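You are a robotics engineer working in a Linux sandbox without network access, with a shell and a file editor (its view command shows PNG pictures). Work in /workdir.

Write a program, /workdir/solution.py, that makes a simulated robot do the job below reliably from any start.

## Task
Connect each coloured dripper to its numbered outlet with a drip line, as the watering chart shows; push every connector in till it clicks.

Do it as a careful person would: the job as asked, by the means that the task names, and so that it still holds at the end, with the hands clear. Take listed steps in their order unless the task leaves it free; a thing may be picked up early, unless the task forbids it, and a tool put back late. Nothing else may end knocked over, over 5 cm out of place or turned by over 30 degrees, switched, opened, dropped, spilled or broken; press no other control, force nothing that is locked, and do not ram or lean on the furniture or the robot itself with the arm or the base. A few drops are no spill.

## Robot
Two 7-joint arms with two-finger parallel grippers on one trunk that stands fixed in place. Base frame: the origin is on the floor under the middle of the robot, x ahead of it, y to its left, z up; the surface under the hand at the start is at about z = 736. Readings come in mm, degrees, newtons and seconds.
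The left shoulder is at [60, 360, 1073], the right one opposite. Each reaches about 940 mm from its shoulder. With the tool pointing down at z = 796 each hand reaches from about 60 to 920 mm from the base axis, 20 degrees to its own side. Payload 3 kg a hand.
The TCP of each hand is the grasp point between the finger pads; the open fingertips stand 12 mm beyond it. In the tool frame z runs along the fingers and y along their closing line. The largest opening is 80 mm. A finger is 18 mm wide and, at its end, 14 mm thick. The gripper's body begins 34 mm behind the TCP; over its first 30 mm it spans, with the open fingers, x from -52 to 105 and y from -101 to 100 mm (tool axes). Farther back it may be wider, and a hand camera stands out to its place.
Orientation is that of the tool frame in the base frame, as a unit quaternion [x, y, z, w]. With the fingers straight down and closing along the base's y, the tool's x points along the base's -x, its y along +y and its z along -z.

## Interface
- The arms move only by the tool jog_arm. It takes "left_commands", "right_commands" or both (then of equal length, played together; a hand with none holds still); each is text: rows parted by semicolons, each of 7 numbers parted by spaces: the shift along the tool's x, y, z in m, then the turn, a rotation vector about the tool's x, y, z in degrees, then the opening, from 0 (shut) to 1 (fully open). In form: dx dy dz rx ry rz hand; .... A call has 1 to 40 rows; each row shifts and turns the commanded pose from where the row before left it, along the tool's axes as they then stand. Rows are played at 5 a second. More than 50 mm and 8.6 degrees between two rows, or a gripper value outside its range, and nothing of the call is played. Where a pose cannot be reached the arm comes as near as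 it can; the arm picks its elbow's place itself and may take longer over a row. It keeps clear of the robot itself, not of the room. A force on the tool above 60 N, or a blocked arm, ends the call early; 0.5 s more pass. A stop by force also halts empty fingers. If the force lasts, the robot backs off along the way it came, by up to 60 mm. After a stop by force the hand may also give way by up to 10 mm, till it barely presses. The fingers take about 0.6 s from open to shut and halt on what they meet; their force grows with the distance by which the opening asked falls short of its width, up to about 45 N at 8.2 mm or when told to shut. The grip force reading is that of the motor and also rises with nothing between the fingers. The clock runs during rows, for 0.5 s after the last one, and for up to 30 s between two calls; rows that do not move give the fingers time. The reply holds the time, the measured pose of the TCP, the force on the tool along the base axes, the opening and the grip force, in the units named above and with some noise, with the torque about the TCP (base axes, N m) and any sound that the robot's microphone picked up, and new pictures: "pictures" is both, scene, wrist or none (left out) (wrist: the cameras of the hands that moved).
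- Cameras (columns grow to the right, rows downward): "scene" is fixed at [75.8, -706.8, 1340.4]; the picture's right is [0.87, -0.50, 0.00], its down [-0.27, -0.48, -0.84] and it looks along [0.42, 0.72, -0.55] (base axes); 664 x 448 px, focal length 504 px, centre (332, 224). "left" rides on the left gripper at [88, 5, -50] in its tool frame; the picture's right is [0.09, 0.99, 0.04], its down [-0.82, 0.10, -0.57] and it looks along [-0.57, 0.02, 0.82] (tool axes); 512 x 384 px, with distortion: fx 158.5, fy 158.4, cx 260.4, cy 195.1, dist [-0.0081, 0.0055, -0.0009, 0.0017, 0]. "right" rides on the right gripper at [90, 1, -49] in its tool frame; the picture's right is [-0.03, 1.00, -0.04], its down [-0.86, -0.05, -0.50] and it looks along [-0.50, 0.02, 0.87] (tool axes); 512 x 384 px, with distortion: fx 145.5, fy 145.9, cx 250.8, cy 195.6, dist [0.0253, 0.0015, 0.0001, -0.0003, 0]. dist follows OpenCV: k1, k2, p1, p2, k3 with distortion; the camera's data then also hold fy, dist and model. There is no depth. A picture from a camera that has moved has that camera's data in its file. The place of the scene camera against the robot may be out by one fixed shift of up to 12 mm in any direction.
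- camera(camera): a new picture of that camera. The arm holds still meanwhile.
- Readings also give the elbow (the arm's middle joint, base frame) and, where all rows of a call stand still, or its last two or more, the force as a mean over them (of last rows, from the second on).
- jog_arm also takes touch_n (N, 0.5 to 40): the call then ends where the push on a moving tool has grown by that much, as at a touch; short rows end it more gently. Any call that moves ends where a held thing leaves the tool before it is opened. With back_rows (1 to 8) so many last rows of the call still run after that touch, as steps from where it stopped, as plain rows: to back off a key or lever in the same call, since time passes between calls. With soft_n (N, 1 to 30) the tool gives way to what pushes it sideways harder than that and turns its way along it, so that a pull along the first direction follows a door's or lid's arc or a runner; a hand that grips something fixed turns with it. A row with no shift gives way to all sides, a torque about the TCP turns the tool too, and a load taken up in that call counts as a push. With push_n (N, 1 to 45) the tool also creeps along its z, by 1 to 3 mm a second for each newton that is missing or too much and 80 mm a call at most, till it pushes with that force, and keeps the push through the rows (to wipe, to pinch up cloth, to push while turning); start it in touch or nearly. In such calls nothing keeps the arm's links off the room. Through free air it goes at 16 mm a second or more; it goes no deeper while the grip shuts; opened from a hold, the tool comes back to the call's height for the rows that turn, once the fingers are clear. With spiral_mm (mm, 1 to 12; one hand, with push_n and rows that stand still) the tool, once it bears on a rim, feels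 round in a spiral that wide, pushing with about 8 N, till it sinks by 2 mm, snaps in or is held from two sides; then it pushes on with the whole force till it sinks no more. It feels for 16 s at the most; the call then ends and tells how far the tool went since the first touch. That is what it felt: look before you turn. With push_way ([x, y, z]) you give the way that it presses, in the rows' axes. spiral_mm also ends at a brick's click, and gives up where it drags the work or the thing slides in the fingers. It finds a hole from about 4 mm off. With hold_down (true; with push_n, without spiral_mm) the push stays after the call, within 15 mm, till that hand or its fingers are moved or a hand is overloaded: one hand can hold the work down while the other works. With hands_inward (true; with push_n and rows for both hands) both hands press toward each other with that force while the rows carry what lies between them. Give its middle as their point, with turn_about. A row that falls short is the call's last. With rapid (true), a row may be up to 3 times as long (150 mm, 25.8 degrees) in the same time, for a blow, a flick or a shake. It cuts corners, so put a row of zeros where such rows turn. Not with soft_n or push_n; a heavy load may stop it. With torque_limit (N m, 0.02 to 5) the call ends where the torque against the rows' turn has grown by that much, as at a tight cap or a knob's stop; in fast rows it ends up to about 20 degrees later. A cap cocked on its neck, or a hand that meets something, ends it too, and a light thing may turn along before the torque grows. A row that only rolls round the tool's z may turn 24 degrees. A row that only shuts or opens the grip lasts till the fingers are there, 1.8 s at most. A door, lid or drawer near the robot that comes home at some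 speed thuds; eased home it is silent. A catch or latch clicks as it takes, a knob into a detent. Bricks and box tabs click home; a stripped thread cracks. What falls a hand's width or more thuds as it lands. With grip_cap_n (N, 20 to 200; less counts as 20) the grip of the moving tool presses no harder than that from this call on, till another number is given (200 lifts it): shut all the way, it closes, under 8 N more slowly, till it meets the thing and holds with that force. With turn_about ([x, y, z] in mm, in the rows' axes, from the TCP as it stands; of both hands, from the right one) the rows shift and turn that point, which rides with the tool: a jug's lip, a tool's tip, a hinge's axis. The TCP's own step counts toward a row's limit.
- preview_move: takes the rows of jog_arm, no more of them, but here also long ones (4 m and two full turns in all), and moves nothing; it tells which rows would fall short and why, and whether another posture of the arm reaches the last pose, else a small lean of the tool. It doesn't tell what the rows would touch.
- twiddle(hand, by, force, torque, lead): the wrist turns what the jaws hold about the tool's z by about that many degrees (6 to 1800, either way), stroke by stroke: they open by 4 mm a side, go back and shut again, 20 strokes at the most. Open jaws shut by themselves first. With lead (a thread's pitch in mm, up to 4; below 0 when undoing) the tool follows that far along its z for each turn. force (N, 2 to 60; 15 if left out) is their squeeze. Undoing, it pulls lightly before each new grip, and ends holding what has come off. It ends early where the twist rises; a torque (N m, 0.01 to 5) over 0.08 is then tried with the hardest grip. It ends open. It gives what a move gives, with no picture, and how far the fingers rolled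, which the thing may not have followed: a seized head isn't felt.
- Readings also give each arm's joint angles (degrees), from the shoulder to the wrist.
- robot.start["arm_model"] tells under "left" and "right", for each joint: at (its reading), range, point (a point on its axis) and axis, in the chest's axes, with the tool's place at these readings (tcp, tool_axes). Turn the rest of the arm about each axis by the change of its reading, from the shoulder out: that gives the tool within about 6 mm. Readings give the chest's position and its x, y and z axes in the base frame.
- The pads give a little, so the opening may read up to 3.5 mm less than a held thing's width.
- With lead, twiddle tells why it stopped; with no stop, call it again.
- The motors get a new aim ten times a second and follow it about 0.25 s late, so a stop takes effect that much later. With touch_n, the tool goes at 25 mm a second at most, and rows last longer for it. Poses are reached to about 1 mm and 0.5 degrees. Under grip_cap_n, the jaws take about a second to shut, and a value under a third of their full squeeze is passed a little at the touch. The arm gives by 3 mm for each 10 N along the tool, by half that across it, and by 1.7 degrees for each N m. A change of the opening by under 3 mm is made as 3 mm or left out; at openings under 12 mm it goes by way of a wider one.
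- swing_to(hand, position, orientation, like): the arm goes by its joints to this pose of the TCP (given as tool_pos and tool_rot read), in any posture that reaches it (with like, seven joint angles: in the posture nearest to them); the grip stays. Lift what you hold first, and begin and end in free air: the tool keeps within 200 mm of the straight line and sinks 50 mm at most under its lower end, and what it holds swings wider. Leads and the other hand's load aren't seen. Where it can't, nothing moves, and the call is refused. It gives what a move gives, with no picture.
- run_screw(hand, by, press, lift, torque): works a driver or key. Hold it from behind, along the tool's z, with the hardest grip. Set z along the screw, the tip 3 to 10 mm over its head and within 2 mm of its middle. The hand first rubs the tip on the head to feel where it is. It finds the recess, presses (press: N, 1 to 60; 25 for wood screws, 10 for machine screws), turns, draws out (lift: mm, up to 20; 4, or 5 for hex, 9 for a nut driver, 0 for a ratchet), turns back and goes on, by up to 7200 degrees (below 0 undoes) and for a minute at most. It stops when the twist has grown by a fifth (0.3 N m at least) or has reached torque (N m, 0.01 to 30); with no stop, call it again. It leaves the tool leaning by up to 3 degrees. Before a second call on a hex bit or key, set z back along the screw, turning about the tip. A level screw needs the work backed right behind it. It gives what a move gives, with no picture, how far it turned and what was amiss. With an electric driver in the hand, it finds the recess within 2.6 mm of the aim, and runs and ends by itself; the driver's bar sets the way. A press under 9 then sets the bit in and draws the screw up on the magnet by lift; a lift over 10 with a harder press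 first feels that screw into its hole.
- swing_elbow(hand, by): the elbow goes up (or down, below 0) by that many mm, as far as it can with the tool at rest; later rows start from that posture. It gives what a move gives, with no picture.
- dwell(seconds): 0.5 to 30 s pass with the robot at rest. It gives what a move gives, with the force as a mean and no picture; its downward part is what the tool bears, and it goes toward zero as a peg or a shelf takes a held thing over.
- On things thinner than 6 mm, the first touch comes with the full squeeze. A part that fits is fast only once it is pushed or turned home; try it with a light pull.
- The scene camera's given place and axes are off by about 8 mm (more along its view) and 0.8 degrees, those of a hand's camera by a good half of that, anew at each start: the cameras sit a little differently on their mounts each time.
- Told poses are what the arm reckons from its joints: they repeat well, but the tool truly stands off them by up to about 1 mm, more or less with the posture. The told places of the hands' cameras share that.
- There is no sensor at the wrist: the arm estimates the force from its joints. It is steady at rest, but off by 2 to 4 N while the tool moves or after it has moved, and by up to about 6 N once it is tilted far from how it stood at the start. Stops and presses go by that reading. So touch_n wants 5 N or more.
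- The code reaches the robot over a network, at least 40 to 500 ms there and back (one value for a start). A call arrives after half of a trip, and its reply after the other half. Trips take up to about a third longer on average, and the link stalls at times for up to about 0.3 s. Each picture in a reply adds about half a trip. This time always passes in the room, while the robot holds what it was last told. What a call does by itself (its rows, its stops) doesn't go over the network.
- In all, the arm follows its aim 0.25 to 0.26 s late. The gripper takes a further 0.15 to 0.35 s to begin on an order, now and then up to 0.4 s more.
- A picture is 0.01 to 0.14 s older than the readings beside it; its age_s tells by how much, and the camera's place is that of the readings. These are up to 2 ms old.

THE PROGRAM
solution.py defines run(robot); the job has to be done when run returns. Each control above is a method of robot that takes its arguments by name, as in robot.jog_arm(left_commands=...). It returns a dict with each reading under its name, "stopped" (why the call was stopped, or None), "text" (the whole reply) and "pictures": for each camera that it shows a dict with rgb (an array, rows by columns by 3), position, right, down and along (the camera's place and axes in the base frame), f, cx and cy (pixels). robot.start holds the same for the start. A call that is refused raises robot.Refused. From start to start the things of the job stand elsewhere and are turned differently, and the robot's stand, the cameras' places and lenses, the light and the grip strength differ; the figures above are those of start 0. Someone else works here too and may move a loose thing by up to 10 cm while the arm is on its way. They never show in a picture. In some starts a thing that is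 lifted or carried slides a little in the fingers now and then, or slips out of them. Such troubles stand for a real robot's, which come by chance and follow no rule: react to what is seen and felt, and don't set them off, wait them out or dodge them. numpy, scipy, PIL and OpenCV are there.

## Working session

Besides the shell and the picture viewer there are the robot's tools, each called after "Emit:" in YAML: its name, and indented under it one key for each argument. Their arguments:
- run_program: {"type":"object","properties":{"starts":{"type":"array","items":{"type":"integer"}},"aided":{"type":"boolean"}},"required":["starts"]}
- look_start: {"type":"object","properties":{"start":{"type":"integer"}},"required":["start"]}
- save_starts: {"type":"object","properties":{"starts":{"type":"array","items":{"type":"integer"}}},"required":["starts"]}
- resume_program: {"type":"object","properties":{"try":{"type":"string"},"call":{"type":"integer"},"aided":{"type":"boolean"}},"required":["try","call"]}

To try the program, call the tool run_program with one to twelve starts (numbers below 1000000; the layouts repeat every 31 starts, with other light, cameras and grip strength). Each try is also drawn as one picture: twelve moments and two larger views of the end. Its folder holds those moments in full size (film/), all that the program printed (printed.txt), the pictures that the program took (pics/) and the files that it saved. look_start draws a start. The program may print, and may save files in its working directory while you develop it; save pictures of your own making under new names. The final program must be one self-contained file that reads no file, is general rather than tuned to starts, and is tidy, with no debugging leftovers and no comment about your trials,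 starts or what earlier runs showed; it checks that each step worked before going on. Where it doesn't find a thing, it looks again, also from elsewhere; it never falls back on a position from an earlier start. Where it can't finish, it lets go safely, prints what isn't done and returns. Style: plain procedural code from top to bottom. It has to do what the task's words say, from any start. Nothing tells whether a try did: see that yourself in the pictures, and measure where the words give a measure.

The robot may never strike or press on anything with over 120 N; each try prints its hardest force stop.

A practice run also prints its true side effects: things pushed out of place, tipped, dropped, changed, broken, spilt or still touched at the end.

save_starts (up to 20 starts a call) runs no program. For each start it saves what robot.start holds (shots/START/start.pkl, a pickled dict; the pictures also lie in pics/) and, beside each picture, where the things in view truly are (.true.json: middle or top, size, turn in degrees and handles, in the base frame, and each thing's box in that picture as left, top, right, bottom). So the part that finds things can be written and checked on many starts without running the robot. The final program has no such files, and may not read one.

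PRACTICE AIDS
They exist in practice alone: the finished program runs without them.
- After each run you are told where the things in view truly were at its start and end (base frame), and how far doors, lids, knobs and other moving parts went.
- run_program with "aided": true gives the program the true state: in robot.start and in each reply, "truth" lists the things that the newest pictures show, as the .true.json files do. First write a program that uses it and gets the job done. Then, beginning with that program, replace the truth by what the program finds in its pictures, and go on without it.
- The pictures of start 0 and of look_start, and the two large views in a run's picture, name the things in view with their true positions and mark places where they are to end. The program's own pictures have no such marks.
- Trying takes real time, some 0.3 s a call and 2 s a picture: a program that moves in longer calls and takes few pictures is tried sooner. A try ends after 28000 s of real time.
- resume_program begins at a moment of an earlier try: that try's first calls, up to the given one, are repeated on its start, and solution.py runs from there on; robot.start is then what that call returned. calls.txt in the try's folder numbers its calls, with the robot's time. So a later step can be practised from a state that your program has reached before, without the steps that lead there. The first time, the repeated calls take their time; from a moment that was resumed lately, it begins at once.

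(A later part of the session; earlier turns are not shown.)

```bash
cd /workdir && cat src/e_handling.py
```

```text
# ---------------------------------------------------------------- room for the hand

# The hand behind its fingers, as boxes in the tool's axes: body, body, side box, camera, wrist.
HAND = (((-21, 21), (-102, 102), (-56, -33)), ((-32, 32), (-102, 102), (-110, -48)),
        ((-53, -30), (-22, 22), (-85, -46)), ((60, 115), (-30, 30), (-110, -42)),
        ((-68, 68), (-68, 68), (-200, -112)))
HAND_POINTS = np.concatenate([grid(*(np.linspace(a, b, (b - a) // 11 + 2) for a, b in box)).reshape(-1, 3)
                              for box in HAND])
CARRY_HEIGHT = 80.0
LANE = -125.0                   # hands travel along the row at this distance from it
WRIST_ROOM = 320.0              # an arm is cramped when its wrist comes nearer to its shoulder


def obstacles(job):
    """Boxes round the manifold, the drippers with their stalks and pots, and plugged connectors."""
    boxes = [((0, 60), (job.ports[5][1] - 26, job.ports[1][1] + 26), (0, 76)),
             ((-400, 400), (job.limit["left"] + 60, 2000), (0, 2000))]
    for colour in COLOURS:
        y = job.ports[colour][1]
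        boxes += [((0, 30), (y - 15, y + 15), (0, 61)), ((14, 70), (y - 6, y + 6), (0, 98)),
                  ((48, 160), (y - 55, y + 55), (0, 205))]
    boxes += [((-40, 0), (job.ports[p][1] - 8, job.ports[p][1] + 8), (30, 48)) for p in job.plugged]
    return np.array(boxes, float).transpose(2, 0, 1)


def clearance(job, pose):
    """How near the hand, leaving out its fingers, comes to the fixtures in this pose."""
    low, high = obstacles(job)
    points = (pose[0] + HAND_POINTS @ pose[1].T)[:, None]
    return length(np.maximum(np.maximum(low - points, points - high), 0)).min()


def tip_drop(pitch):
    """How far the fingertips' lowest edge lies under the TCP."""
    return 12 * np.cos(np.radians(pitch)) + 8.5 * abs(np.sin(np.radians(pitch)))


def roomy_pitch(job, hand, x):
    """The largest pitch that keeps the wrist well ahead of the shoulder."""
    shoulder = np.array(job.robot.start["arm_model"][hand]["point"][0])
    spare = x - ((shoulder - job.origin) @ job.axes)[0] - WRIST_ROOM
    return np.degrees(np.arcsin(np.clip(spare / 207, -0.45, 1)))


def easy(job, hand, x, y, z=CARRY_HEIGHT, yaw=None):
    """A pose that is easy on the arm; unless told, the hand points a little outward."""
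    lean = Rotation.from_euler("y", max(-roomy_pitch(job, hand, x), 0), degrees=True).as_matrix()
    return np.array([x, y, z], float), lean @ attitude(35 * SIDE[hand] if yaw is None else yaw)


def raise_elbow(job, hand):
    job.reading = job.robot.swing_elbow(hand=hand, by=400)


def withdraw(job, hand):
    """Lift an empty hand straight up, bring it back to the lane and ease the arm."""
    place, axes = aimed_pose(job, hand)
    z = max(place[2], 115)
    move(job, {hand: [(np.r_[place[:2], z], axes), (np.array([LANE, place[1], z]), axes)]})
    job.opening[hand] = WIDE
    move(job, {hand: [easy(job, hand, LANE + 25, place[1], z + 15, 0)]})
    raise_elbow(job, hand)


def park(job, hand):
    """Take an empty hand out of the other one's way."""
    rest = easy(job, hand, -90, job.limit[hand] - SIDE[hand] * 130, 190, 0)
    if length(tool_pose(job, hand)[0] - rest[0]) > 10:
        withdraw(job, hand)
        move(job, {hand: [rest]})


def look_down(job, hand, places, height=180):
    """Views from straight above these places."""
    job.opening[hand] = WIDE
    pitch = -30 if height > 150 else -15
    return [look_from(job, {hand: at(np.clip(x + 60, -150, -50), np.clip(y, *sorted(job.limit.values())),
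                                     height, 0, pitch)})[0] for x, y in places]


def survey(job, hand, first, last):
    """The loose connectors on that stretch of the bench, and the views that show them."""
    ys = np.linspace(first, last, int(abs(last - first) / 135) + 2)
    views = look_down(job, hand, [(-135 + 20 * (-1) ** k, y) for k, y in enumerate(ys)])
    span = max(min(ys) - 110, job.limit["right"] - 45), min(max(ys) + 110, job.limit["left"] + 50)
    found = find_connectors(job, views, (-315, 90), span)
    trace("survey", hand, [np.r_[c.centre, c.yaw, c.match * 100].round().astype(int) for c in found])
    mark(job, "survey")
    return found, views


# ---------------------------------------------------------------- taking a connector

GRIP_PITCHES = (15, 23)         # the hand leans back from the connector, to clear the stalks
GRIP_DEPTHS = (7.5, 10.3)       # of the axis under the TCP: on a bare bench, and among lines
GRIP_BACK = 4.5                 # the fingers take the body behind its middle
AJAR = 27.0


def grip_pose(connector, pitch, depth=GRIP_DEPTHS[0]):
    axes = attitude(connector.yaw, pitch + np.clip(connector.tilt, -25, 10))
    return connector.centre - GRIP_BACK * connector.axis + depth * UP, axes


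def footprint(connector):
    """Where the two fingers come down on either side of a connector."""
    along, across = np.meshgrid(np.arange(-12, 9, 2.0), np.r_[-27:-10:2, 11:28:2])
    return (connector.centre + along[..., None] * direction(connector.yaw)
            + across[..., None] * direction(connector.yaw + 90))


def grip_pitch(job, hand, connector, others):
    """The pitch with which this hand can take the connector as it lies, or None."""
    for other in others:
        offset = footprint(connector) - other.centre
        beside = offset - np.clip(offset @ other.axis, -9, 9)[..., None] * other.axis
        if other is not connector and other.centre[2] > connector.centre[2] - 10:
            if length(beside[..., :2]).min() < RADIUS:
                return None
    if not -165 < SIDE[hand] * connector.yaw < 135:
        return None
    for pitch in GRIP_PITCHES:
        if all(clearance(job, shifted(grip_pose(connector, pitch), rise * UP)) > 3 for rise in (0, 45, 95)):
            return pitch
    return None


def rake(job, hand, connector, views):
    """Hook the line just behind its connector with shut fingers and draw it away from the ports."""
    def pose_at(x, y, rise=1.2):
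        pitch = min(np.interp(x, (-100, -30), (5, 25)), roomy_pitch(job, hand, x + 30))
        return at(x, y, tip_drop(pitch) + rise, 0, pitch)

    line = line_behind(views, connector)
    plugs = np.array([1e4] + [job.ports[port][1] for port in job.plugged])
    choices = []
    for k in range(3, len(line) - 1):
        y = line[k, 1]
        behind = line[np.abs(line[:, 1] - y) < 15, 0].max() + 7
        x = behind + 8
        while clearance(job, pose_at(x, y)) < 2.5 or (x > -15 and y > job.row_end["right"] - 45):
            x -= 2
        on_body = abs(y - connector.centre[1]) < 28
        worth = min(x - behind, 4) - 0.2 * k - 30 * on_body - 30 * (np.abs(plugs - y).min() < 42)
        choices.append((worth, x, y, x - behind))
    _, x, y, room = max(choices)
    end = min(LANE, x - 45) if room > -3 else x - 35
    trace("rake", hand, connector.centre, connector.yaw, "at", x, y, "room", room)
    job.opening[hand] = 0
    if not move(job, {hand: [shifted(pose_at(x, y), [-35, 0, 100]), pose_at(x, y, 55)]}):
        withdraw(job, hand)
        raise Mishap("a line is out of reach")
    if move(job, {hand: [pose_at(x, y, 11)]}, step=5, touch_n=8):
        move(job, {hand: [pose_at(x, y)]}, step=1.5, touch_n=6)
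    rise = tool_pose(job, hand)[0][2] - pose_at(x, y, 0)[0][2]
    trace("  down", rise, force(job, hand))
    if rise < 18:
        way = [pose_at(x - 12, y, max(rise - 0.5, 1.2))] + [pose_at(s, y) for s in np.linspace(x - 20, end, 4)]
        move(job, {hand: way}, step=5, touch_n=18)
    move(job, {hand: [shifted(tool_pose(job, hand), [3, 0, 25])]}, step=15)
    withdraw(job, hand)


def look_closely(job, hand, connector, views):
    """The same connector as these views show it, and all that lie around it."""
    x, y, _ = connector.centre
    around = find_connectors(job, views, (x - 60, x + 60), (y - 60, y + 60))
    near = [c for c in around if length(c.centre - connector.centre) < 12 and c.axis @ connector.axis > 0.8]
    mark(job, "close")
    if not near:
        trace("  lost sight", connector.centre, [np.r_[c.centre, c.yaw, c.match * 100] for c in around])
        raise Mishap("a connector is no longer where it was seen")
    return min(near, key=lambda c: length(c.centre - connector.centre)), around


def hold_as(job, hand, connector):
    place, axes = tool_pose(job, hand)
    job.held[hand] = (connector.centre - place) @ axes, connector.axis @ axes


def in_hand(job, hand, pose=None):
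    """The held connector, with the tool where it is or in that pose."""
    place, axes = pose or tool_pose(job, hand)
    return new_connector(place + axes @ job.held[hand][0], axes @ job.held[hand][1])


def check_holds(job):
    for hand in HANDS:
        if job.held[hand]:
            job.last_seen[hand] = in_hand(job, hand).centre
            if not 12.5 < job.reading[hand + "_opening"] < 16.8:
                job.held[hand] = None
                trace("  opening", hand, job.reading[hand + "_opening"])
                raise Mishap(f"the {hand} hand has no proper hold of its connector")


def carry(job, ways, touch=13):
    """Move with a connector in hand, feeling for a snag."""
    for goals in zip(*ways.values()):
        for _ in range(4):
            arrived = move(job, {hand: [goal] for hand, goal in zip(ways, goals)}, step=15, turn=6, touch_n=touch)
            check_holds(job)
            if arrived:
                break
            trace("  carry halted", [force(job, hand) for hand in ways])
            if "out of reach" in job.reading["text"]:
                for hand in HANDS:
                    raise_elbow(job, hand)
            elif max(length(force(job, hand)) for hand in ways) > touch - 3:
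                move(job, {h: [shifted(tool_pose(job, h), 20 * unit(force(job, h) * [1, 1, 0] + UP))] for h in ways})
                raise Mishap("a line is caught")
        else:
            raise Mishap("a hand could not get to its place")


def grasp(job, hand, connector, pitch):
    """Look at a connector from close by, take it and lift it to the lane."""
    x, y, _ = connector.centre
    views = look_down(job, hand, [(x, y - 35 * SIDE[hand]), (x, y + 35 * SIDE[hand])], 115)
    connector, _ = look_closely(job, hand, connector, views)
    place, axes = grip_pose(connector, pitch)
    way = [(np.array([min(place[0], LANE + 15), place[1], 115]), axes), (np.r_[place[:2], 115], axes),
           (place + 45 * UP, axes)]
    if not move(job, {hand: way}, look=True):
        raise Mishap("a connector is out of reach")
    before = connector
    connector, around = look_closely(job, hand, connector, views + [snap(job, hand)])
    pitch = grip_pitch(job, hand, connector, around)
    if pitch is None:
        raise Mishap("there is no room for the fingers")
    crowded = (darkness(views, footprint(connector) * [1, 1, 0.5]) > 0.7).mean() > 0.03
    depth = GRIP_DEPTHS[int(crowded and connector.centre[2] < RADIUS + 3)]
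    pose = grip_pose(connector, pitch, depth)
    trace("grasp", hand, np.r_[connector.centre, connector.yaw, connector.tilt, connector.match * 100],
          "moved", connector.centre - before.centre, "depth", depth, "pitch", pitch)
    set_fingers(job, hand, AJAR)
    if move(job, {hand: [shifted(pose, 14 * UP)]}, step=5, touch_n=7):
        move(job, {hand: [pose]}, step=2.5, touch_n=6)
    short = tool_pose(job, hand)[0][2] - pose[0][2]
    trace("  down", tool_pose(job, hand)[0] - pose[0], force(job, hand), job.reading[hand + "_joint angles"])
    if depth + short > 11.5 or length((tool_pose(job, hand)[0] - pose[0])[:2]) > 3:
        raise Mishap("the fingers did not get down beside the connector")
    if job.reading["stopped"]:
        move(job, {hand: [shifted(tool_pose(job, hand), 0.7 * UP)]})
    set_fingers(job, hand, 0)
    hold_as(job, hand, connector)
    trace("  shut", job.reading[hand + "_opening"], job.reading[hand + "_gripper_force"])
    check_holds(job)
    lift = [(np.r_[pose[0][:2], CARRY_HEIGHT], pose[1])]
    if pose[0][0] > LANE + 20:
        lift.append((np.array([LANE + 15, y, CARRY_HEIGHT]), pose[1]))
    return lift


def take(job, hand, stretch, worth):
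    """Take the loose connector of the greatest worth on that stretch, raking it free if need be.

    Gives the way up from the bench, or None if no connector there is worth anything.
    """
    for _ in range(6):
        found, views = survey(job, hand, *stretch)
        ranked = []
        for connector in found:
            failures = sum(length(connector.centre - place) < 15 for place in job.failed_at)
            if worth(connector) is not None and failures < 3:
                raked = job.raked is not None and abs(connector.centre[1] - job.raked) < 25
                pitch = grip_pitch(job, hand, connector, found) if failures < 2 else None
                if pitch or connector.centre[0] > -200:
                    ranked.append((worth(connector) - 150 * failures + 250 * raked, pitch, connector))
        job.raked = None
        if not ranked:
            return None
        _, pitch, connector = max(ranked, key=lambda entry: entry[0])
        job.failed_at.append(connector.centre)
        if pitch:
            lift = grasp(job, hand, connector, pitch)
            job.failed_at.pop()
            return lift
        rake(job, hand, connector, views)
        job.raked = connector.centre[1]
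    return None


def lay_down(job, hand):
    """Put whatever the hand has on the bench, away from the ports, and get clear."""
    job.held[hand] = None
    place, axes = tool_pose(job, hand)
    if job.opening[hand] == 0 and job.reading[hand + "_opening"] > 2 and place[2] > 25:
        spot = np.array([np.clip(place[0], -170, LANE - 15), place[1], 22])
        move(job, {hand: [(np.r_[spot[:2], place[2]], axes)]}, step=15, touch_n=12)
        move(job, {hand: [(np.r_[tool_pose(job, hand)[0][:2], 22], axes)]}, step=5, touch_n=6)
        job.last_seen[hand] = tool_pose(job, hand)[0]
    if job.opening[hand] < AJAR:
        set_fingers(job, hand, max(AJAR, job.reading[hand + "_opening"] + 8))
    park(job, hand)


# ---------------------------------------------------------------- plugging in

def presenting(job, hand, centre):
    """The pose that has the held connector at that place, pointing straight at the ports."""
    offset, axis = job.held[hand]
    axes = attitude(0, np.degrees(np.arctan2(axis[2], -axis[0])))
    axes = Rotation.from_euler("z", -np.arctan2(*(axes @ axis)[1::-1])).as_matrix() @ axes
    return centre - axes @ offset, axes


def look_in_hand(job, hand):
    """See how the connector sits in the fingers now; the hand must point at the ports."""
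    expected = in_hand(job, hand)
    patch = patch_around(job, [snap(job, hand)], expected.centre, masked=False)
    connector = fit_near(patch, expected, np.array([0.8, 1, 2, 2, 4]))
    trace("in hand", hand, connector.centre - expected.centre, connector.yaw - expected.yaw,
          connector.tilt - expected.tilt, connector.match, job.reading[hand + "_opening"], true_offset(job, connector))
    mark(job, "inhand")
    if connector.match < 0.5:
        raise Mishap("a connector does not sit well in the fingers")
    hold_as(job, hand, connector)


def push_home(job, hand):
    """Feel for the hole, push, and pull lightly; tell whether the connector clicked and holds."""
    clicks = job.clicks
    play(job, {hand: [np.zeros(6)] * 10}, push_n=45, spiral_mm=4, push_way=list(tool_pose(job, hand)[1][0]))
    depth = in_hand(job, hand).centre
    pushed = force(job, hand)
    move(job, {hand: [shifted(tool_pose(job, hand), -7 * AHEAD)]}, step=0.8, touch_n=5 + max(-pushed[0], 0))
    trace("pushed", depth, pushed, "clicks", job.clicks - clicks, "pulled", in_hand(job, hand).centre - depth,
          force(job, hand), job.reading["stopped"], true_offset(job, in_hand(job, hand)))
    return job.clicks > clicks and bool(job.reading["stopped"])


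def is_seated(job, views, port):
    """Whether these views show a connector all the way in this port."""
    home = seated(job, port)
    connector = fit_near(patch_around(job, views, home.centre), home, np.array([6, 0.7, 0.4, 1, 1]))
    trace("seated", port, connector.centre - home.centre, connector.match, true_offset(job, connector))
    return connector.match > 0.5 and connector.centre[0] > home.centre[0] - 2.8


def plug_in(job, hand, port):
    hole = job.ports[port]
    carry(job, {hand: [presenting(job, hand, hole + [-45, 0, 35])]})
    for _ in range(3):
        look_in_hand(job, hand)
        home = presenting(job, hand, seated(job, port).centre)
        if clearance(job, home) < 1.5 or home[1][0, 2] > 0.5 or home[0][0] + 12 * home[1][0, 2] > -9:
            trace("  no room", clearance(job, home), home[1][0, 2], home[0][0] + 12 * home[1][0, 2])
            raise Mishap("a connector has slid too far in the fingers")
        ready = presenting(job, hand, hole - 28 * AHEAD)
        carry(job, {hand: [shifted(ready, [-4, 0, 18]), ready]}, touch=9)
        if push_home(job, hand):
            break
        carry(job, {hand: [shifted(tool_pose(job, hand), -14 * AHEAD)]}, touch=25)
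    else:
        raise Mishap(f"the connector did not click into port {port}")
    job.held[hand] = None
    set_fingers(job, hand, AJAR - 2)
    move(job, {hand: [shifted(tool_pose(job, hand), [-3, 0, 30]), shifted(tool_pose(job, hand), [-35, 0, 70])]},
         step=15)
    views = look_down(job, hand, [(0, hole[1])], 115)
    mark(job, "seated")
    if not is_seated(job, views, port):
        raise Mishap(f"the connector did not stay in port {port}")
    job.plugged.add(port)


# ---------------------------------------------------------------- one line

LINE_LENGTH = 495.0             # between the tails of its two connectors


def tail_of(connector):
    return connector.centre - 22.5 * connector.axis


def tail_pose(job, hand, anchor, distance, x=LANE):
    """An easy pose on the hand's own side of the anchor, with the held tail that far from it."""
    pose = easy(job, hand, x, 0)
    offset = tail_of(in_hand(job, hand, pose)) - anchor
    along = np.sqrt(max(distance ** 2 - offset[0] ** 2 - offset[2] ** 2, 0))
    return shifted(pose, [0, SIDE[hand] * along - offset[1], 0])


def tug(job, hand, anchor, x=LANE):
    """Draw the line straight, away from the anchor; tell whether it came taut at its full length."""
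    carry(job, {hand: [tail_pose(job, hand, anchor, LINE_LENGTH - 35, x)]})
    move(job, {hand: [tail_pose(job, hand, anchor, LINE_LENGTH + 30, x)]}, step=1.7, touch_n=6)
    taut = bool(job.reading["stopped"])
    trace("tug", hand, taut, length(tail_of(in_hand(job, hand)) - anchor), [force(job, h) for h in HANDS])
    check_holds(job)
    move(job, {hand: [tail_pose(job, hand, anchor, LINE_LENGTH - 35, x)]}, step=15)
    return taut


def take_right_end(job):
    """Take a line by the end that points to the right, those near the outlets first."""
    def worth(connector):
        x, y, _ = connector.centre
        if job.last_seen["right"] is not None and length(connector.centre - job.last_seen["right"]) < 110:
            return 500 - length(connector.centre - job.last_seen["right"])
        return y + 1.5 * x if connector.axis[1] < 0.5 else None

    far = min(job.row_end["right"] - 130, 0 if job.last_seen["right"] is None else job.last_seen["right"][1])
    for stretch in ((-70, far), (job.limit["right"], 150)):
        lift = take(job, "right", stretch, worth)
        if lift:
            carry(job, {"right": lift + [easy(job, "right", LANE, lift[0][0][1] - 20)]})
            raise_elbow(job, "right")
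            return
    raise Mishap("no loose line can be taken by its right end")


def take_left_end(job):
    """Draw the held line out from among the others, then take its other end and prove it by a tug."""
    def worth(connector):
        span = tail_of(connector) - anchor
        if length(span) > LINE_LENGTH + 25 or connector.axis @ unit(span) < -0.2:
            return None
        return 4 * length(span)

    carry(job, {"right": [easy(job, "right", LANE - 15, job.limit["right"] + 220, 60),
                          easy(job, "right", LANE - 60, job.limit["right"], 60)]})
    anchor = tail_of(in_hand(job, "right"))
    lift = take(job, "left", (anchor[1] + LINE_LENGTH + 60, anchor[1] + LINE_LENGTH - 50), worth)
    if not lift:
        job.held["right"] = None
        raise Mishap("the other end of the line cannot be taken")
    carry(job, {"right": [easy(job, "right", LANE - 30, job.limit["right"] + 60)] * len(lift), "left": lift})
    carry(job, {"left": [easy(job, "left", LANE, lift[0][0][1])]})
    raise_elbow(job, "left")
    if not tug(job, "left", tail_of(in_hand(job, "right"))):
        carry(job, {"left": [shifted(aimed_pose(job, "left"), [0, 220, 0])]})
        job.held["left"] = None
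        raise Mishap("the two hands had ends of different lines")


def take_free_end(job, hand, port):
    """Take the loose end of the line that is plugged into this port, and prove it by a tug."""
    def worth(connector):
        if length(tail_of(connector) - anchor) > LINE_LENGTH + 15:
            return None
        return 0 if job.last_seen[hand] is None else -length(connector.centre - job.last_seen[hand])

    anchor = tail_of(seated(job, port))
    lift = take(job, hand, (anchor[1] + SIDE[hand] * 100, anchor[1] + SIDE[hand] * 450), worth)
    if not lift:
        raise Mishap(f"the loose end of the line in port {port} cannot be taken")
    carry(job, {hand: lift + [easy(job, hand, LANE, lift[0][0][1])]})
    raise_elbow(job, hand)
    if not tug(job, hand, anchor):
        lay_down(job, hand)
        job.failed_at += [job.last_seen[hand]] * 2
        job.last_seen[hand] = None
        raise Mishap("the end that was taken belongs to another line")


def connect_once(job, ports):
    """Go on with one line from wherever it stands. ports gives the port for each hand."""
    todo = [hand for hand in HANDS if ports[hand] not in job.plugged]
    if len(todo) == 2:
        if not job.held["right"]:
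            take_right_end(job)
        take_left_end(job)
        shift = [0, job.ports[ports["left"]][1] - aimed_pose(job, "left")[0][1], 0]
        right_y = aimed_pose(job, "right")[0][1] + shift[1]
        carry(job, {"left": [shifted(aimed_pose(job, "left"), shift)], "right": [easy(job, "right", LANE, right_y)]})
        carry(job, {"right": [easy(job, "right", LANE + 30, right_y + 60)]})
    elif not job.held[todo[0]]:
        take_free_end(job, todo[0], ports[OTHER[todo[0]]])
    for hand in todo:
        plug_in(job, hand, ports[hand])
        park(job, hand)


def connect(job, colour):
    """Join a dripper to its outlet, beginning afresh after each mishap."""
    pair = sorted((colour, job.chart[colour]), key=lambda port: -job.ports[port][1])
    job.last_seen, job.failed_at = dict.fromkeys(HANDS), []
    for _ in range(ATTEMPTS):
        if job.plugged.issuperset(pair):
            return
        try:
            connect_once(job, dict(zip(HANDS, pair)))
        except Mishap as mishap:
            print(f"{colour}: {mishap}")
            trace("MISHAP", colour, mishap)
            lay_down(job, "left")
            if not job.held["right"] or job.plugged.intersection(pair):
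                lay_down(job, "right")


def inspect(job):
    """Look at every port again and forget those whose connector is not home."""
    for hand in HANDS:
        own = sorted((p for p in job.plugged if SIDE[hand] * (job.ports[p][1] - 20) > 0),
                     key=lambda p: -SIDE[hand] * job.ports[p][1])
        for port in own:
            if not is_seated(job, look_down(job, hand, [(0, job.ports[port][1])], 115), port):
                job.plugged.remove(port)
        park(job, hand)
    mark(job, "inspect")


ATTEMPTS = 4


def run(robot):
    job = SimpleNamespace(
        robot=robot, reading=dict(robot.start, pictures={}), origin=ROUGH_BENCH_HEIGHT * UP, axes=np.eye(3),
        aim={h: read_pose(robot.start, h) for h in HANDS}, opening=dict.fromkeys(HANDS, WIDE),
        mount={h: np.zeros(6) for h in HANDS}, gain={}, held=dict.fromkeys(HANDS), clicks=0,
        chart={}, plugged=set(), raked=None)
    try:
        find_row(job)
        calibrate(job)
        find_ports(job)
        read_chart(job)
        mark(job, "ready")
        for hand in HANDS:
            park(job, hand)
        for colour in sorted(COLOURS, key=lambda c: -job.ports[c][1]):
            trace("=====", colour)
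            connect(job, colour)
            mark(job, "line")
        inspect(job)
    except (Stuck, robot.Refused) as trouble:
        print("Cannot go on:", trouble)
    undone = [c for c in COLOURS if not job.plugged.issuperset((c, job.chart.get(c)))]
    print("Not connected: " + ", ".join(undone) if undone else "All five drippers are connected.")
```

```bash
cd /workdir && cat src/b_camera.py src/c_station.py
```

```text
# ---------------------------------------------------------------- the hands' cameras

def new_view(job, hand, picture):
    """Wrap a picture with its lens data and its corrected place in the bench frame."""
    lens = np.array([[picture["f"], 0, picture["cx"]],
                     [0, picture.get("fy", picture["f"]), picture["cy"]], [0, 0, 1]], float)
    told = (np.array(picture["position"], float),
            np.stack([picture["right"], picture["down"], picture["along"]], 1))
    view = SimpleNamespace(hand=hand, rgb=np.asarray(picture["rgb"], np.float32) / 255, lens=lens,
                           dist=np.array(picture.get("dist", np.zeros(5)), float), told=told,
                           tool=read_pose(job.reading, hand), opening=job.reading[hand + "_opening"])
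    height, width = view.rgb.shape[:2]
    corners = sight_lines(view, list(itertools.product((0, width), (0, height))))
    view.field = min(length(corners[:, :2]).max() ** 2, 6)
    place_view(job, view)
    view.clear = clear_of_fingers(job, view)
    return view


def place_view(job, view):
    mount = job.mount[view.hand]
    eye, axes = to_bench(job, view.told)
    view.eye = eye + axes @ mount[:3]
    view.axes = axes @ Rotation.from_rotvec(np.radians(mount[3:])).as_matrix()


def snap(job, hand):
    """The view of a hand's camera now, from the last reply if that brought one."""
    picture = (job.reading.get("pictures") or {}).pop(hand, None)
    return new_view(job, hand, picture or job.robot.camera(camera=hand)["pictures"][hand])


def look_from(job, poses):
    move(job, {hand: [pose] for hand, pose in poses.items()}, look=True)
    return [snap(job, hand) for hand in poses]


def project(view, points):
    """Pixels of these points; those outside the lens's field land far off the picture."""
    local = (np.asarray(points, float) - view.eye) @ view.axes
    depth = np.maximum(local[..., 2], 1.0)
    x, y = local[..., 0] / depth, local[..., 1] / depth
    k1, k2, p1, p2, k3 = view.dist
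    r2 = x * x + y * y
    bulge = 1 + r2 * (k1 + r2 * (k2 + r2 * k3))
    u = np.where(r2 < view.field, x * bulge + 2 * p1 * x * y + p2 * (r2 + 2 * x * x), np.clip(2 * x, -9, 9))
    v = np.where(r2 < view.field, y * bulge + 2 * p2 * x * y + p1 * (r2 + 2 * y * y), np.clip(2 * y, -9, 9))
    return np.stack([view.lens[0, 0] * u + view.lens[0, 2], view.lens[1, 1] * v + view.lens[1, 2]], -1)


def sight_lines(view, pixels):
    """Directions of these pixels in the camera's own axes."""
    flat = cv2.undistortPointsIter(np.asarray(pixels, float).reshape(-1, 1, 2), view.lens, view.dist,
                                   None, None, (cv2.TERM_CRITERIA_COUNT, 30, 0))[:, 0]
    return np.c_[flat, np.ones(len(flat))]


def meeting_point(eyes, rays):
    """The point nearest to all these rays, and its largest distance from one of them."""
    across = np.eye(3) - unit(rays)[:, :, None] * unit(rays)[:, None, :]
    point = np.linalg.lstsq(across.sum(0), np.einsum("nij,nj->i", across, eyes), rcond=None)[0]
    return point, length(np.einsum("nij,nj->ni", across, point - eyes)).max()


def at_height(view, lines, height):
    """Where sight lines meet the level plane of that height."""
    rays = lines @ view.axes.T
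    return view.eye + rays * ((height - view.eye[2]) / np.minimum(rays[:, 2], -1e-3))[:, None]


def sample(view, image, points):
    """The image's values at a grid of points, and which of them are in plain sight."""
    pixels = project(view, points).astype(np.float32)
    return (cv2.remap(image, pixels, None, cv2.INTER_LINEAR),
            cv2.remap(view.clear, pixels, None, cv2.INTER_NEAREST) > 0)


def grid(xs, ys, zs):
    """Points of a plane: one of the three is a number, the others are ranges."""
    return np.squeeze(np.stack(np.meshgrid(xs, ys, zs, indexing="ij"), -1)).astype(float)


def blur(image, sigma):
    return cv2.GaussianBlur(image, (0, 0), sigma)


def clear_of_fingers(job, view):
    """Mask of the pixels that the camera's own hand does not cover."""
    place, axes = to_bench(job, view.tool)
    half = view.opening / 2
    boxes = [((-14, 14), (side * (half - 7), side * (half + 19)), (-14, 17)) for side in (1, -1)]
    boxes += [((-15, 15), (side * (half - 5), side * (half + 31)), (-34, -12)) for side in (1, -1)]
    boxes.append(((-20, 22), (-101, 101), (-50, -30)))
    mask = np.zeros(view.rgb.shape[:2], np.uint8)
    mask[3:-3, 3:-3] = 1
    for box in boxes:
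        corners = project(view, place + np.array(list(itertools.product(*box))) @ axes.T)
        cv2.fillConvexPoly(mask, cv2.convexHull(corners.astype(np.int32)), 0)
    return mask


def balance_white(job, views, bench_points):
    """Take each camera's colour cast from the grey bench top."""
    for hand in HANDS:
        seen = [sample(v, v.rgb, bench_points) for v in views if v.hand == hand]
        grey = np.median(np.concatenate([colours[ok] for colours, ok in seen]), 0)
        job.gain[hand] = grey.mean() / grey


def hsv_of(job, view):
    return cv2.cvtColor(blur(view.rgb, 0.6) * job.gain[view.hand], cv2.COLOR_RGB2HSV)


def hue_gap(hue, other):
    return np.abs((hue - other + 180) % 360 - 180)


def colour_blobs(job, view):
    """Patches in the drippers' colours, as (name, middle pixel, number of pixels)."""
    hsv = hsv_of(job, view)
    blobs = []
    for name, hue in HUES.items():
        spread = 13 if name in ("red", "yellow") else 28
        mask = (hue_gap(hsv[..., 0], hue) < spread) & (hsv[..., 2] > 0.12)
        mask &= hsv[..., 1] > (0.53 if name == "red" else 0.45)
        count, _, stats, middles = cv2.connectedComponentsWithStats(mask.astype(np.uint8))
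        blobs += [(name, middles[k], stats[k, 4]) for k in range(1, count) if stats[k, 4] > 12]
    return blobs


def match_grain(views, points, search):
    """Pair up patches of the bench's grain between views, as (view, view, lines, lines)."""
    half, reach = 20, 20 + search
    flats = []
    for view in views:
        grey, ok = sample(view, np.log(view.rgb.mean(2) + 0.02), points)
        grain = np.clip(blur(grey, 1.5) - blur(grey, 7), -0.04, 0.04)
        flats.append((view, grain, cv2.erode(ok.astype(np.uint8), np.ones((2 * half + 9,) * 2))))
    spots = list(itertools.product(*(range(reach, n - reach, 28) for n in points.shape[:2])))
    matches = []
    for (one, grain, ok), (two, grain_two, ok_two) in itertools.combinations(flats, 2):
        pairs = []
        for r, c in spots:
            if not (ok[r, c] and ok_two[r, c]):
                continue
            score = cv2.matchTemplate(grain_two[r - reach:r + reach + 1, c - reach:c + reach + 1],
                                      grain[r - half:r + half + 1, c - half:c + half + 1],
                                      cv2.TM_CCOEFF_NORMED)
            i, j = np.unravel_index(score.argmax(), score.shape)
            if score[i, j] > 0.6 and 0 < min(i, j) and max(i, j) < 2 * search:
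                fine = [(s[0] - s[2]) / (2 * (s[0] + s[2] - 2 * s[1]) - 1e-9)
                        for s in (score[i - 1:i + 2, j], score[i, j - 1:j + 2])]
                pairs.append((points[r, c], points[r, c] + [i + fine[0] - search, j + fine[1] - search, 0]))
        if pairs:
            first, second = zip(*pairs)
            matches.append((one, two, sight_lines(one, project(one, first)),
                            sight_lines(two, project(two, second))))
    return matches


def fit_mount(job, hand, views, middle):
    """Correct a camera's place on its hand so that its views agree; give the bench's height."""
    def mismatch(values):
        job.mount[hand] = values[:6]
        for view in views:
            place_view(job, view)
        gaps = [at_height(one, a, values[6]) - at_height(two, b, values[6]) for one, two, a, b in matches]
        return np.concatenate(gaps)[:, :2].ravel()

    values = np.zeros(7)
    for search in (28, 8, 3):
        points = grid(np.arange(-250 - search, -5 + search), middle + np.arange(-300, 300), values[6])
        matches = match_grain(views, points, search)
        if not matches:
            return None
        values = least_squares(mismatch, values, loss="cauchy", f_scale=search / 8).x
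        gaps = np.abs(mismatch(values))
    trace("mount", hand, values, len(gaps), np.median(gaps))
    return values[6] if len(gaps) > 300 and np.median(gaps) < 0.7 else None


# ---------------------------------------------------------------- ports and chart

def rebase(job, origin, along):
    """Move the bench frame to that origin, with its y axis along that level direction."""
    along = unit(np.array([along[0], along[1], 0.0])) * np.sign(along[1])
    job.origin = job.origin + job.axes @ origin
    job.axes = job.axes @ np.stack([np.cross(along, UP), along, UP], 1)


def dripper_row(job, views):
    """Rough middles of the four coloured drippers, which stand in one row; None if not seen."""
    spots = []
    for view in views:
        for name, pixel, size in colour_blobs(job, view):
            place = at_height(view, sight_lines(view, pixel), 35)[0]
            depth = (place - view.eye) @ view.axes[:, 2]
            area = size * (depth / view.lens[0, 0]) ** 2 * depth / length(place - view.eye)
            if 600 < area < 4500 and 400 < place[0] < 900 and abs(place[1]) < 650:
                spots.append((name, place))
    best = None
    for (_, one), (_, two) in itertools.combinations(spots, 2):
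        along = unit(one - two + 1e-9)
        if length(one - two) > 250 and abs(along[0]) < 0.5:
            near = [(n, p) for n, p in spots if abs((p - one) @ np.cross(along, UP)) < 18]
            if len({n for n, _ in near}) == len(HUES) and len(near) > len(best or []):
                best = near
    return best and [np.median([p for n, p in best if n == name], 0) for name in HUES]


def find_row(job):
    """Set a rough bench frame from the drippers, seen from high up."""
    views = []
    for x, y, z in ((470, 170, 320), (540, 240, 340), (420, 130, 360)):
        views += look_from(job, {h: at(x, SIDE[h] * y, z) for h in HANDS})
        balance_white(job, views, grid(np.arange(450, 520, 4), np.arange(-300, 300, 4), 0))
        row = dripper_row(job, views)
        if row:
            right, left = min(row, key=lambda p: p[1]), max(row, key=lambda p: p[1])
            rebase(job, (left + right) / 2 * [1, 1, 0], left - right)
            rebase(job, -8 * AHEAD, (0, 1))
            job.row_end = {h: SIDE[h] * length(left - right) / 2 for h in HANDS}
            return
    raise Stuck("the drippers were not found")


def calibrate(job):
    """Look at the bench from several sides to correct both cameras and find its height."""
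    middle = {"left": job.row_end["left"] - 180, "right": job.row_end["left"] - 600}
    stances = ((-90, -50, 185, 0, -25, 0), (-125, 40, 165, 50, -20, 0), (-125, 10, 150, 0, -10, 25),
               (-110, 0, 110, 0, 10, 0), (-125, -10, 150, 0, -10, -25), (-125, -40, 165, -50, -20, 0),
               (-90, 60, 185, 0, -25, 0))
    views = []
    for lower in (0, 30):
        for x, y, z, *angles in stances:
            views += look_from(job, {h: at(x, middle[h] + y, z - lower, *angles) for h in HANDS})
        heights = [fit_mount(job, h, [v for v in views if v.hand == h], middle[h]) for h in HANDS]
        if None not in heights and abs(heights[0] - heights[1]) < 3:
            rebase(job, np.mean(heights) * UP, (0, 1))
            for view in views:
                place_view(job, view)
            balance_white(job, views, grid(np.arange(-230, -20, 4), np.arange(-400, 300, 4), 0))
            return
    raise Stuck("the cameras do not agree on the bench top")


def dark_spots(job, view):
    """Small round dark spots near the plane of the ports, as (eye, ray, colour around)."""
    points = grid(0, view.eye[1] + np.arange(-190, 190, 0.5), np.arange(15, 65, 0.5))
    colours, _ = sample(view, view.rgb * job.gain[view.hand].astype(np.float32), points)
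    bright = blur(colours.max(2), 2)
    ring = [(int(11 * np.cos(a)), int(11 * np.sin(a))) for a in np.arange(16) * np.pi / 8]
    around = np.min([np.roll(bright, shift, (0, 1)) for shift in ring], 0)
    pit = blur(bright, 7) - blur(bright, 2.5)
    spots = []
    for r, c in np.argwhere((pit == cv2.dilate(pit, np.ones((9, 9)))) & (bright < 0.82 * around - 0.01)):
        if 12 < r < pit.shape[0] - 12 and 12 < c < pit.shape[1] - 12:
            colour = np.median([colours[r + i, c + j] for i, j in ring], 0)
            spots.append((view.eye, points[r, c] - view.eye, colour))
    return spots


def holes_in_row(job, views):
    """Places and surrounding colours of the holes that lie in one level row, left to right."""
    def on_plane(plane):
        normal = np.array([1.0, -plane[1] / 300, 0.0])
        return eyes + rays * ((plane[0] - eyes @ normal) / (rays @ normal))[:, None]

    def gaps(plane):
        points = on_plane(plane)
        return points[:, None] - points

    spots = [spot for view in views for spot in dark_spots(job, view)]
    if len(spots) < 10:
        return []
    eyes, rays, colours = map(np.array, zip(*spots))
    plane = max(itertools.product(np.arange(-25.0, 26), np.arange(-16.0, 17)),
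                key=lambda p: np.exp(-(length(gaps(p)) / 2) ** 2).sum())
    same = length(gaps(plane)) < 4
    plane = least_squares(lambda p: gaps(p)[same].ravel(), plane, loss="cauchy").x
    points = on_plane(plane)
    level = np.abs(points[:, 2] - np.median(points[same.sum(1) > 1, 2])) < 2.5
    holes = []
    for k in np.argsort(-points[:, 1]):
        group = same[k] & level
        if group.sum() > 1:
            weights = unit(rays[group])[:, 0] ** 4
            holes.append((np.average(points[group], 0, weights), np.median(colours[group], 0)))
            level &= ~group
    return holes


def colour_name(rgb):
    hue, saturation, _ = cv2.cvtColor(np.float32([[rgb]]), cv2.COLOR_RGB2HSV)[0, 0]
    return "white" if saturation < 0.3 else min(HUES, key=lambda name: hue_gap(hue, HUES[name]))


def name_ports(holes):
    """Outlets are five evenly spaced holes on grey, the others are drippers; None if not so."""
    names = [colour_name(colour) for _, colour in holes]
    for first in range(len(holes) - len(COLOURS) + 1):
        run = slice(first, first + len(COLOURS))
        if set(names[run]) == {"white"} and np.ptp(np.diff([p[1] for p, _ in holes[run]])) < 4:
            names[run] = range(1, len(COLOURS) + 1)
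            if len(set(names)) == len(names) == 2 * len(COLOURS):
                return {name: place for name, (place, _) in zip(names, holes)}
    return None


def find_ports(job):
    """Pass along the row, find its ten holes and set the final bench frame by them."""
    left, right = job.row_end["left"], job.row_end["right"]
    views = []
    for shift, height in ((0, 90), (-35, 100), (20, 82)):
        for k in range(5):
            views += look_from(job, {"left": at(-60, left - 10 + shift - 85 * k, height, 0, 24),
                                     "right": at(-60, right + shift + 80 * (4 - k), height, 0, 24)})
        ports = name_ports(holes_in_row(job, views))
        if ports:
            places = {name: job.origin + job.axes @ place for name, place in ports.items()}
            row = list(ports.values())
            rebase(job, ports[3] * [1, 1, 0], row[0] - row[-1])
            job.ports = {name: (place - job.origin) @ job.axes for name, place in places.items()}
            ys = [place[1] for place in job.ports.values()]
            job.row_end = {"left": max(ys), "right": min(ys)}
            job.limit = {"left": max(ys) + 75, "right": min(ys) - 345}
            trace("ports", job.origin, [p for p in job.ports.values()])
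            mark(job, "ports")
            return
    raise Stuck("the outlets and the drippers' holes were not found")


def swatch_column(job, views):
    """Places of the chart's four coloured swatches, which stand one above the other."""
    seen = {name: [] for name in HUES}
    for view in views:
        for name, pixel, _ in colour_blobs(job, view):
            seen[name].append((view.eye, view.axes @ sight_lines(view, pixel)[0]))
    spots = []
    for name, sightings in seen.items():
        for pair in itertools.combinations(sightings, 2):
            point, miss = meeting_point(*map(np.array, zip(*pair)))
            if miss < 2.5 and 120 < point[0] < 400 and abs(point[1]) < 250 and 35 < point[2] < 350:
                spots.append((name, point))
    columns = [[(n, p) for n, p in spots if abs(p[1] - seed[1]) < 6] for _, seed in spots]
    column = max(columns, key=lambda c: (len({n for n, _ in c}), len(c)), default=[])
    return {name: np.median([p for n, p in column if n == name], 0) for name in {n for n, _ in column}}


def chart_rows(views, swatches):
    """The outlet of each colour; white has the free row that also begins with a number tile."""
    def row_start(row):
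        across, down = np.meshgrid(np.arange(0.8, 3.2, 0.05), np.arange(-0.35, 0.36, 0.05))
        points = places[0] + (row + down[..., None]) * step + across[..., None] * [0, length(step), 0]
        strips = [sample(view, view.rgb.mean(2), points) for view in views]
        return sum(grey * ok for grey, ok in strips).sum(0) / (sum(ok for _, ok in strips).sum(0) + 1e-9)

    if len(swatches) < len(HUES):
        return None
    names = sorted(swatches, key=lambda name: -swatches[name][2])
    places = np.array([swatches[name] for name in names])
    drops = places[0, 2] - places[:, 2]
    rows = list(np.round(drops / np.median(np.diff(drops))).astype(int))
    step = (places[-1] - places[0]) / rows[-1]
    if len(set(rows)) < len(rows) or rows[-1] >= len(COLOURS) or np.abs(drops / step[2] + rows).max() > 0.25:
        return None
    usual = np.mean([row_start(row) for row in rows], 0)
    unlike = {row: np.abs(row_start(row) - usual).mean() / usual.mean()
              for row in range(rows[-1] + 1 - len(COLOURS), len(COLOURS)) if row not in rows}
    trace("chart", unlike, rows, step)
    white = min(unlike, key=unlike.get)
    order = sorted(zip(rows + [white], names + ["white"]))
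    return {name: number for number, (_, name) in enumerate(order, 1)} if unlike[white] < 0.15 else None


def read_chart(job):
    views = []
    for height, pitch in ((230, 22), (270, 18), (200, 26)):
        for ys in ((130, -130), (40, -220), (220, -40)):
            views += look_from(job, {h: at(-60, y, height, -y / 6, pitch) for h, y in zip(HANDS, ys)})
        facing = [view for view in views if abs(view.eye[1]) < 200]
        job.chart = chart_rows(facing, swatch_column(job, facing)) or {}
        if job.chart:
            return
    raise Stuck("the watering chart could not be read")
```

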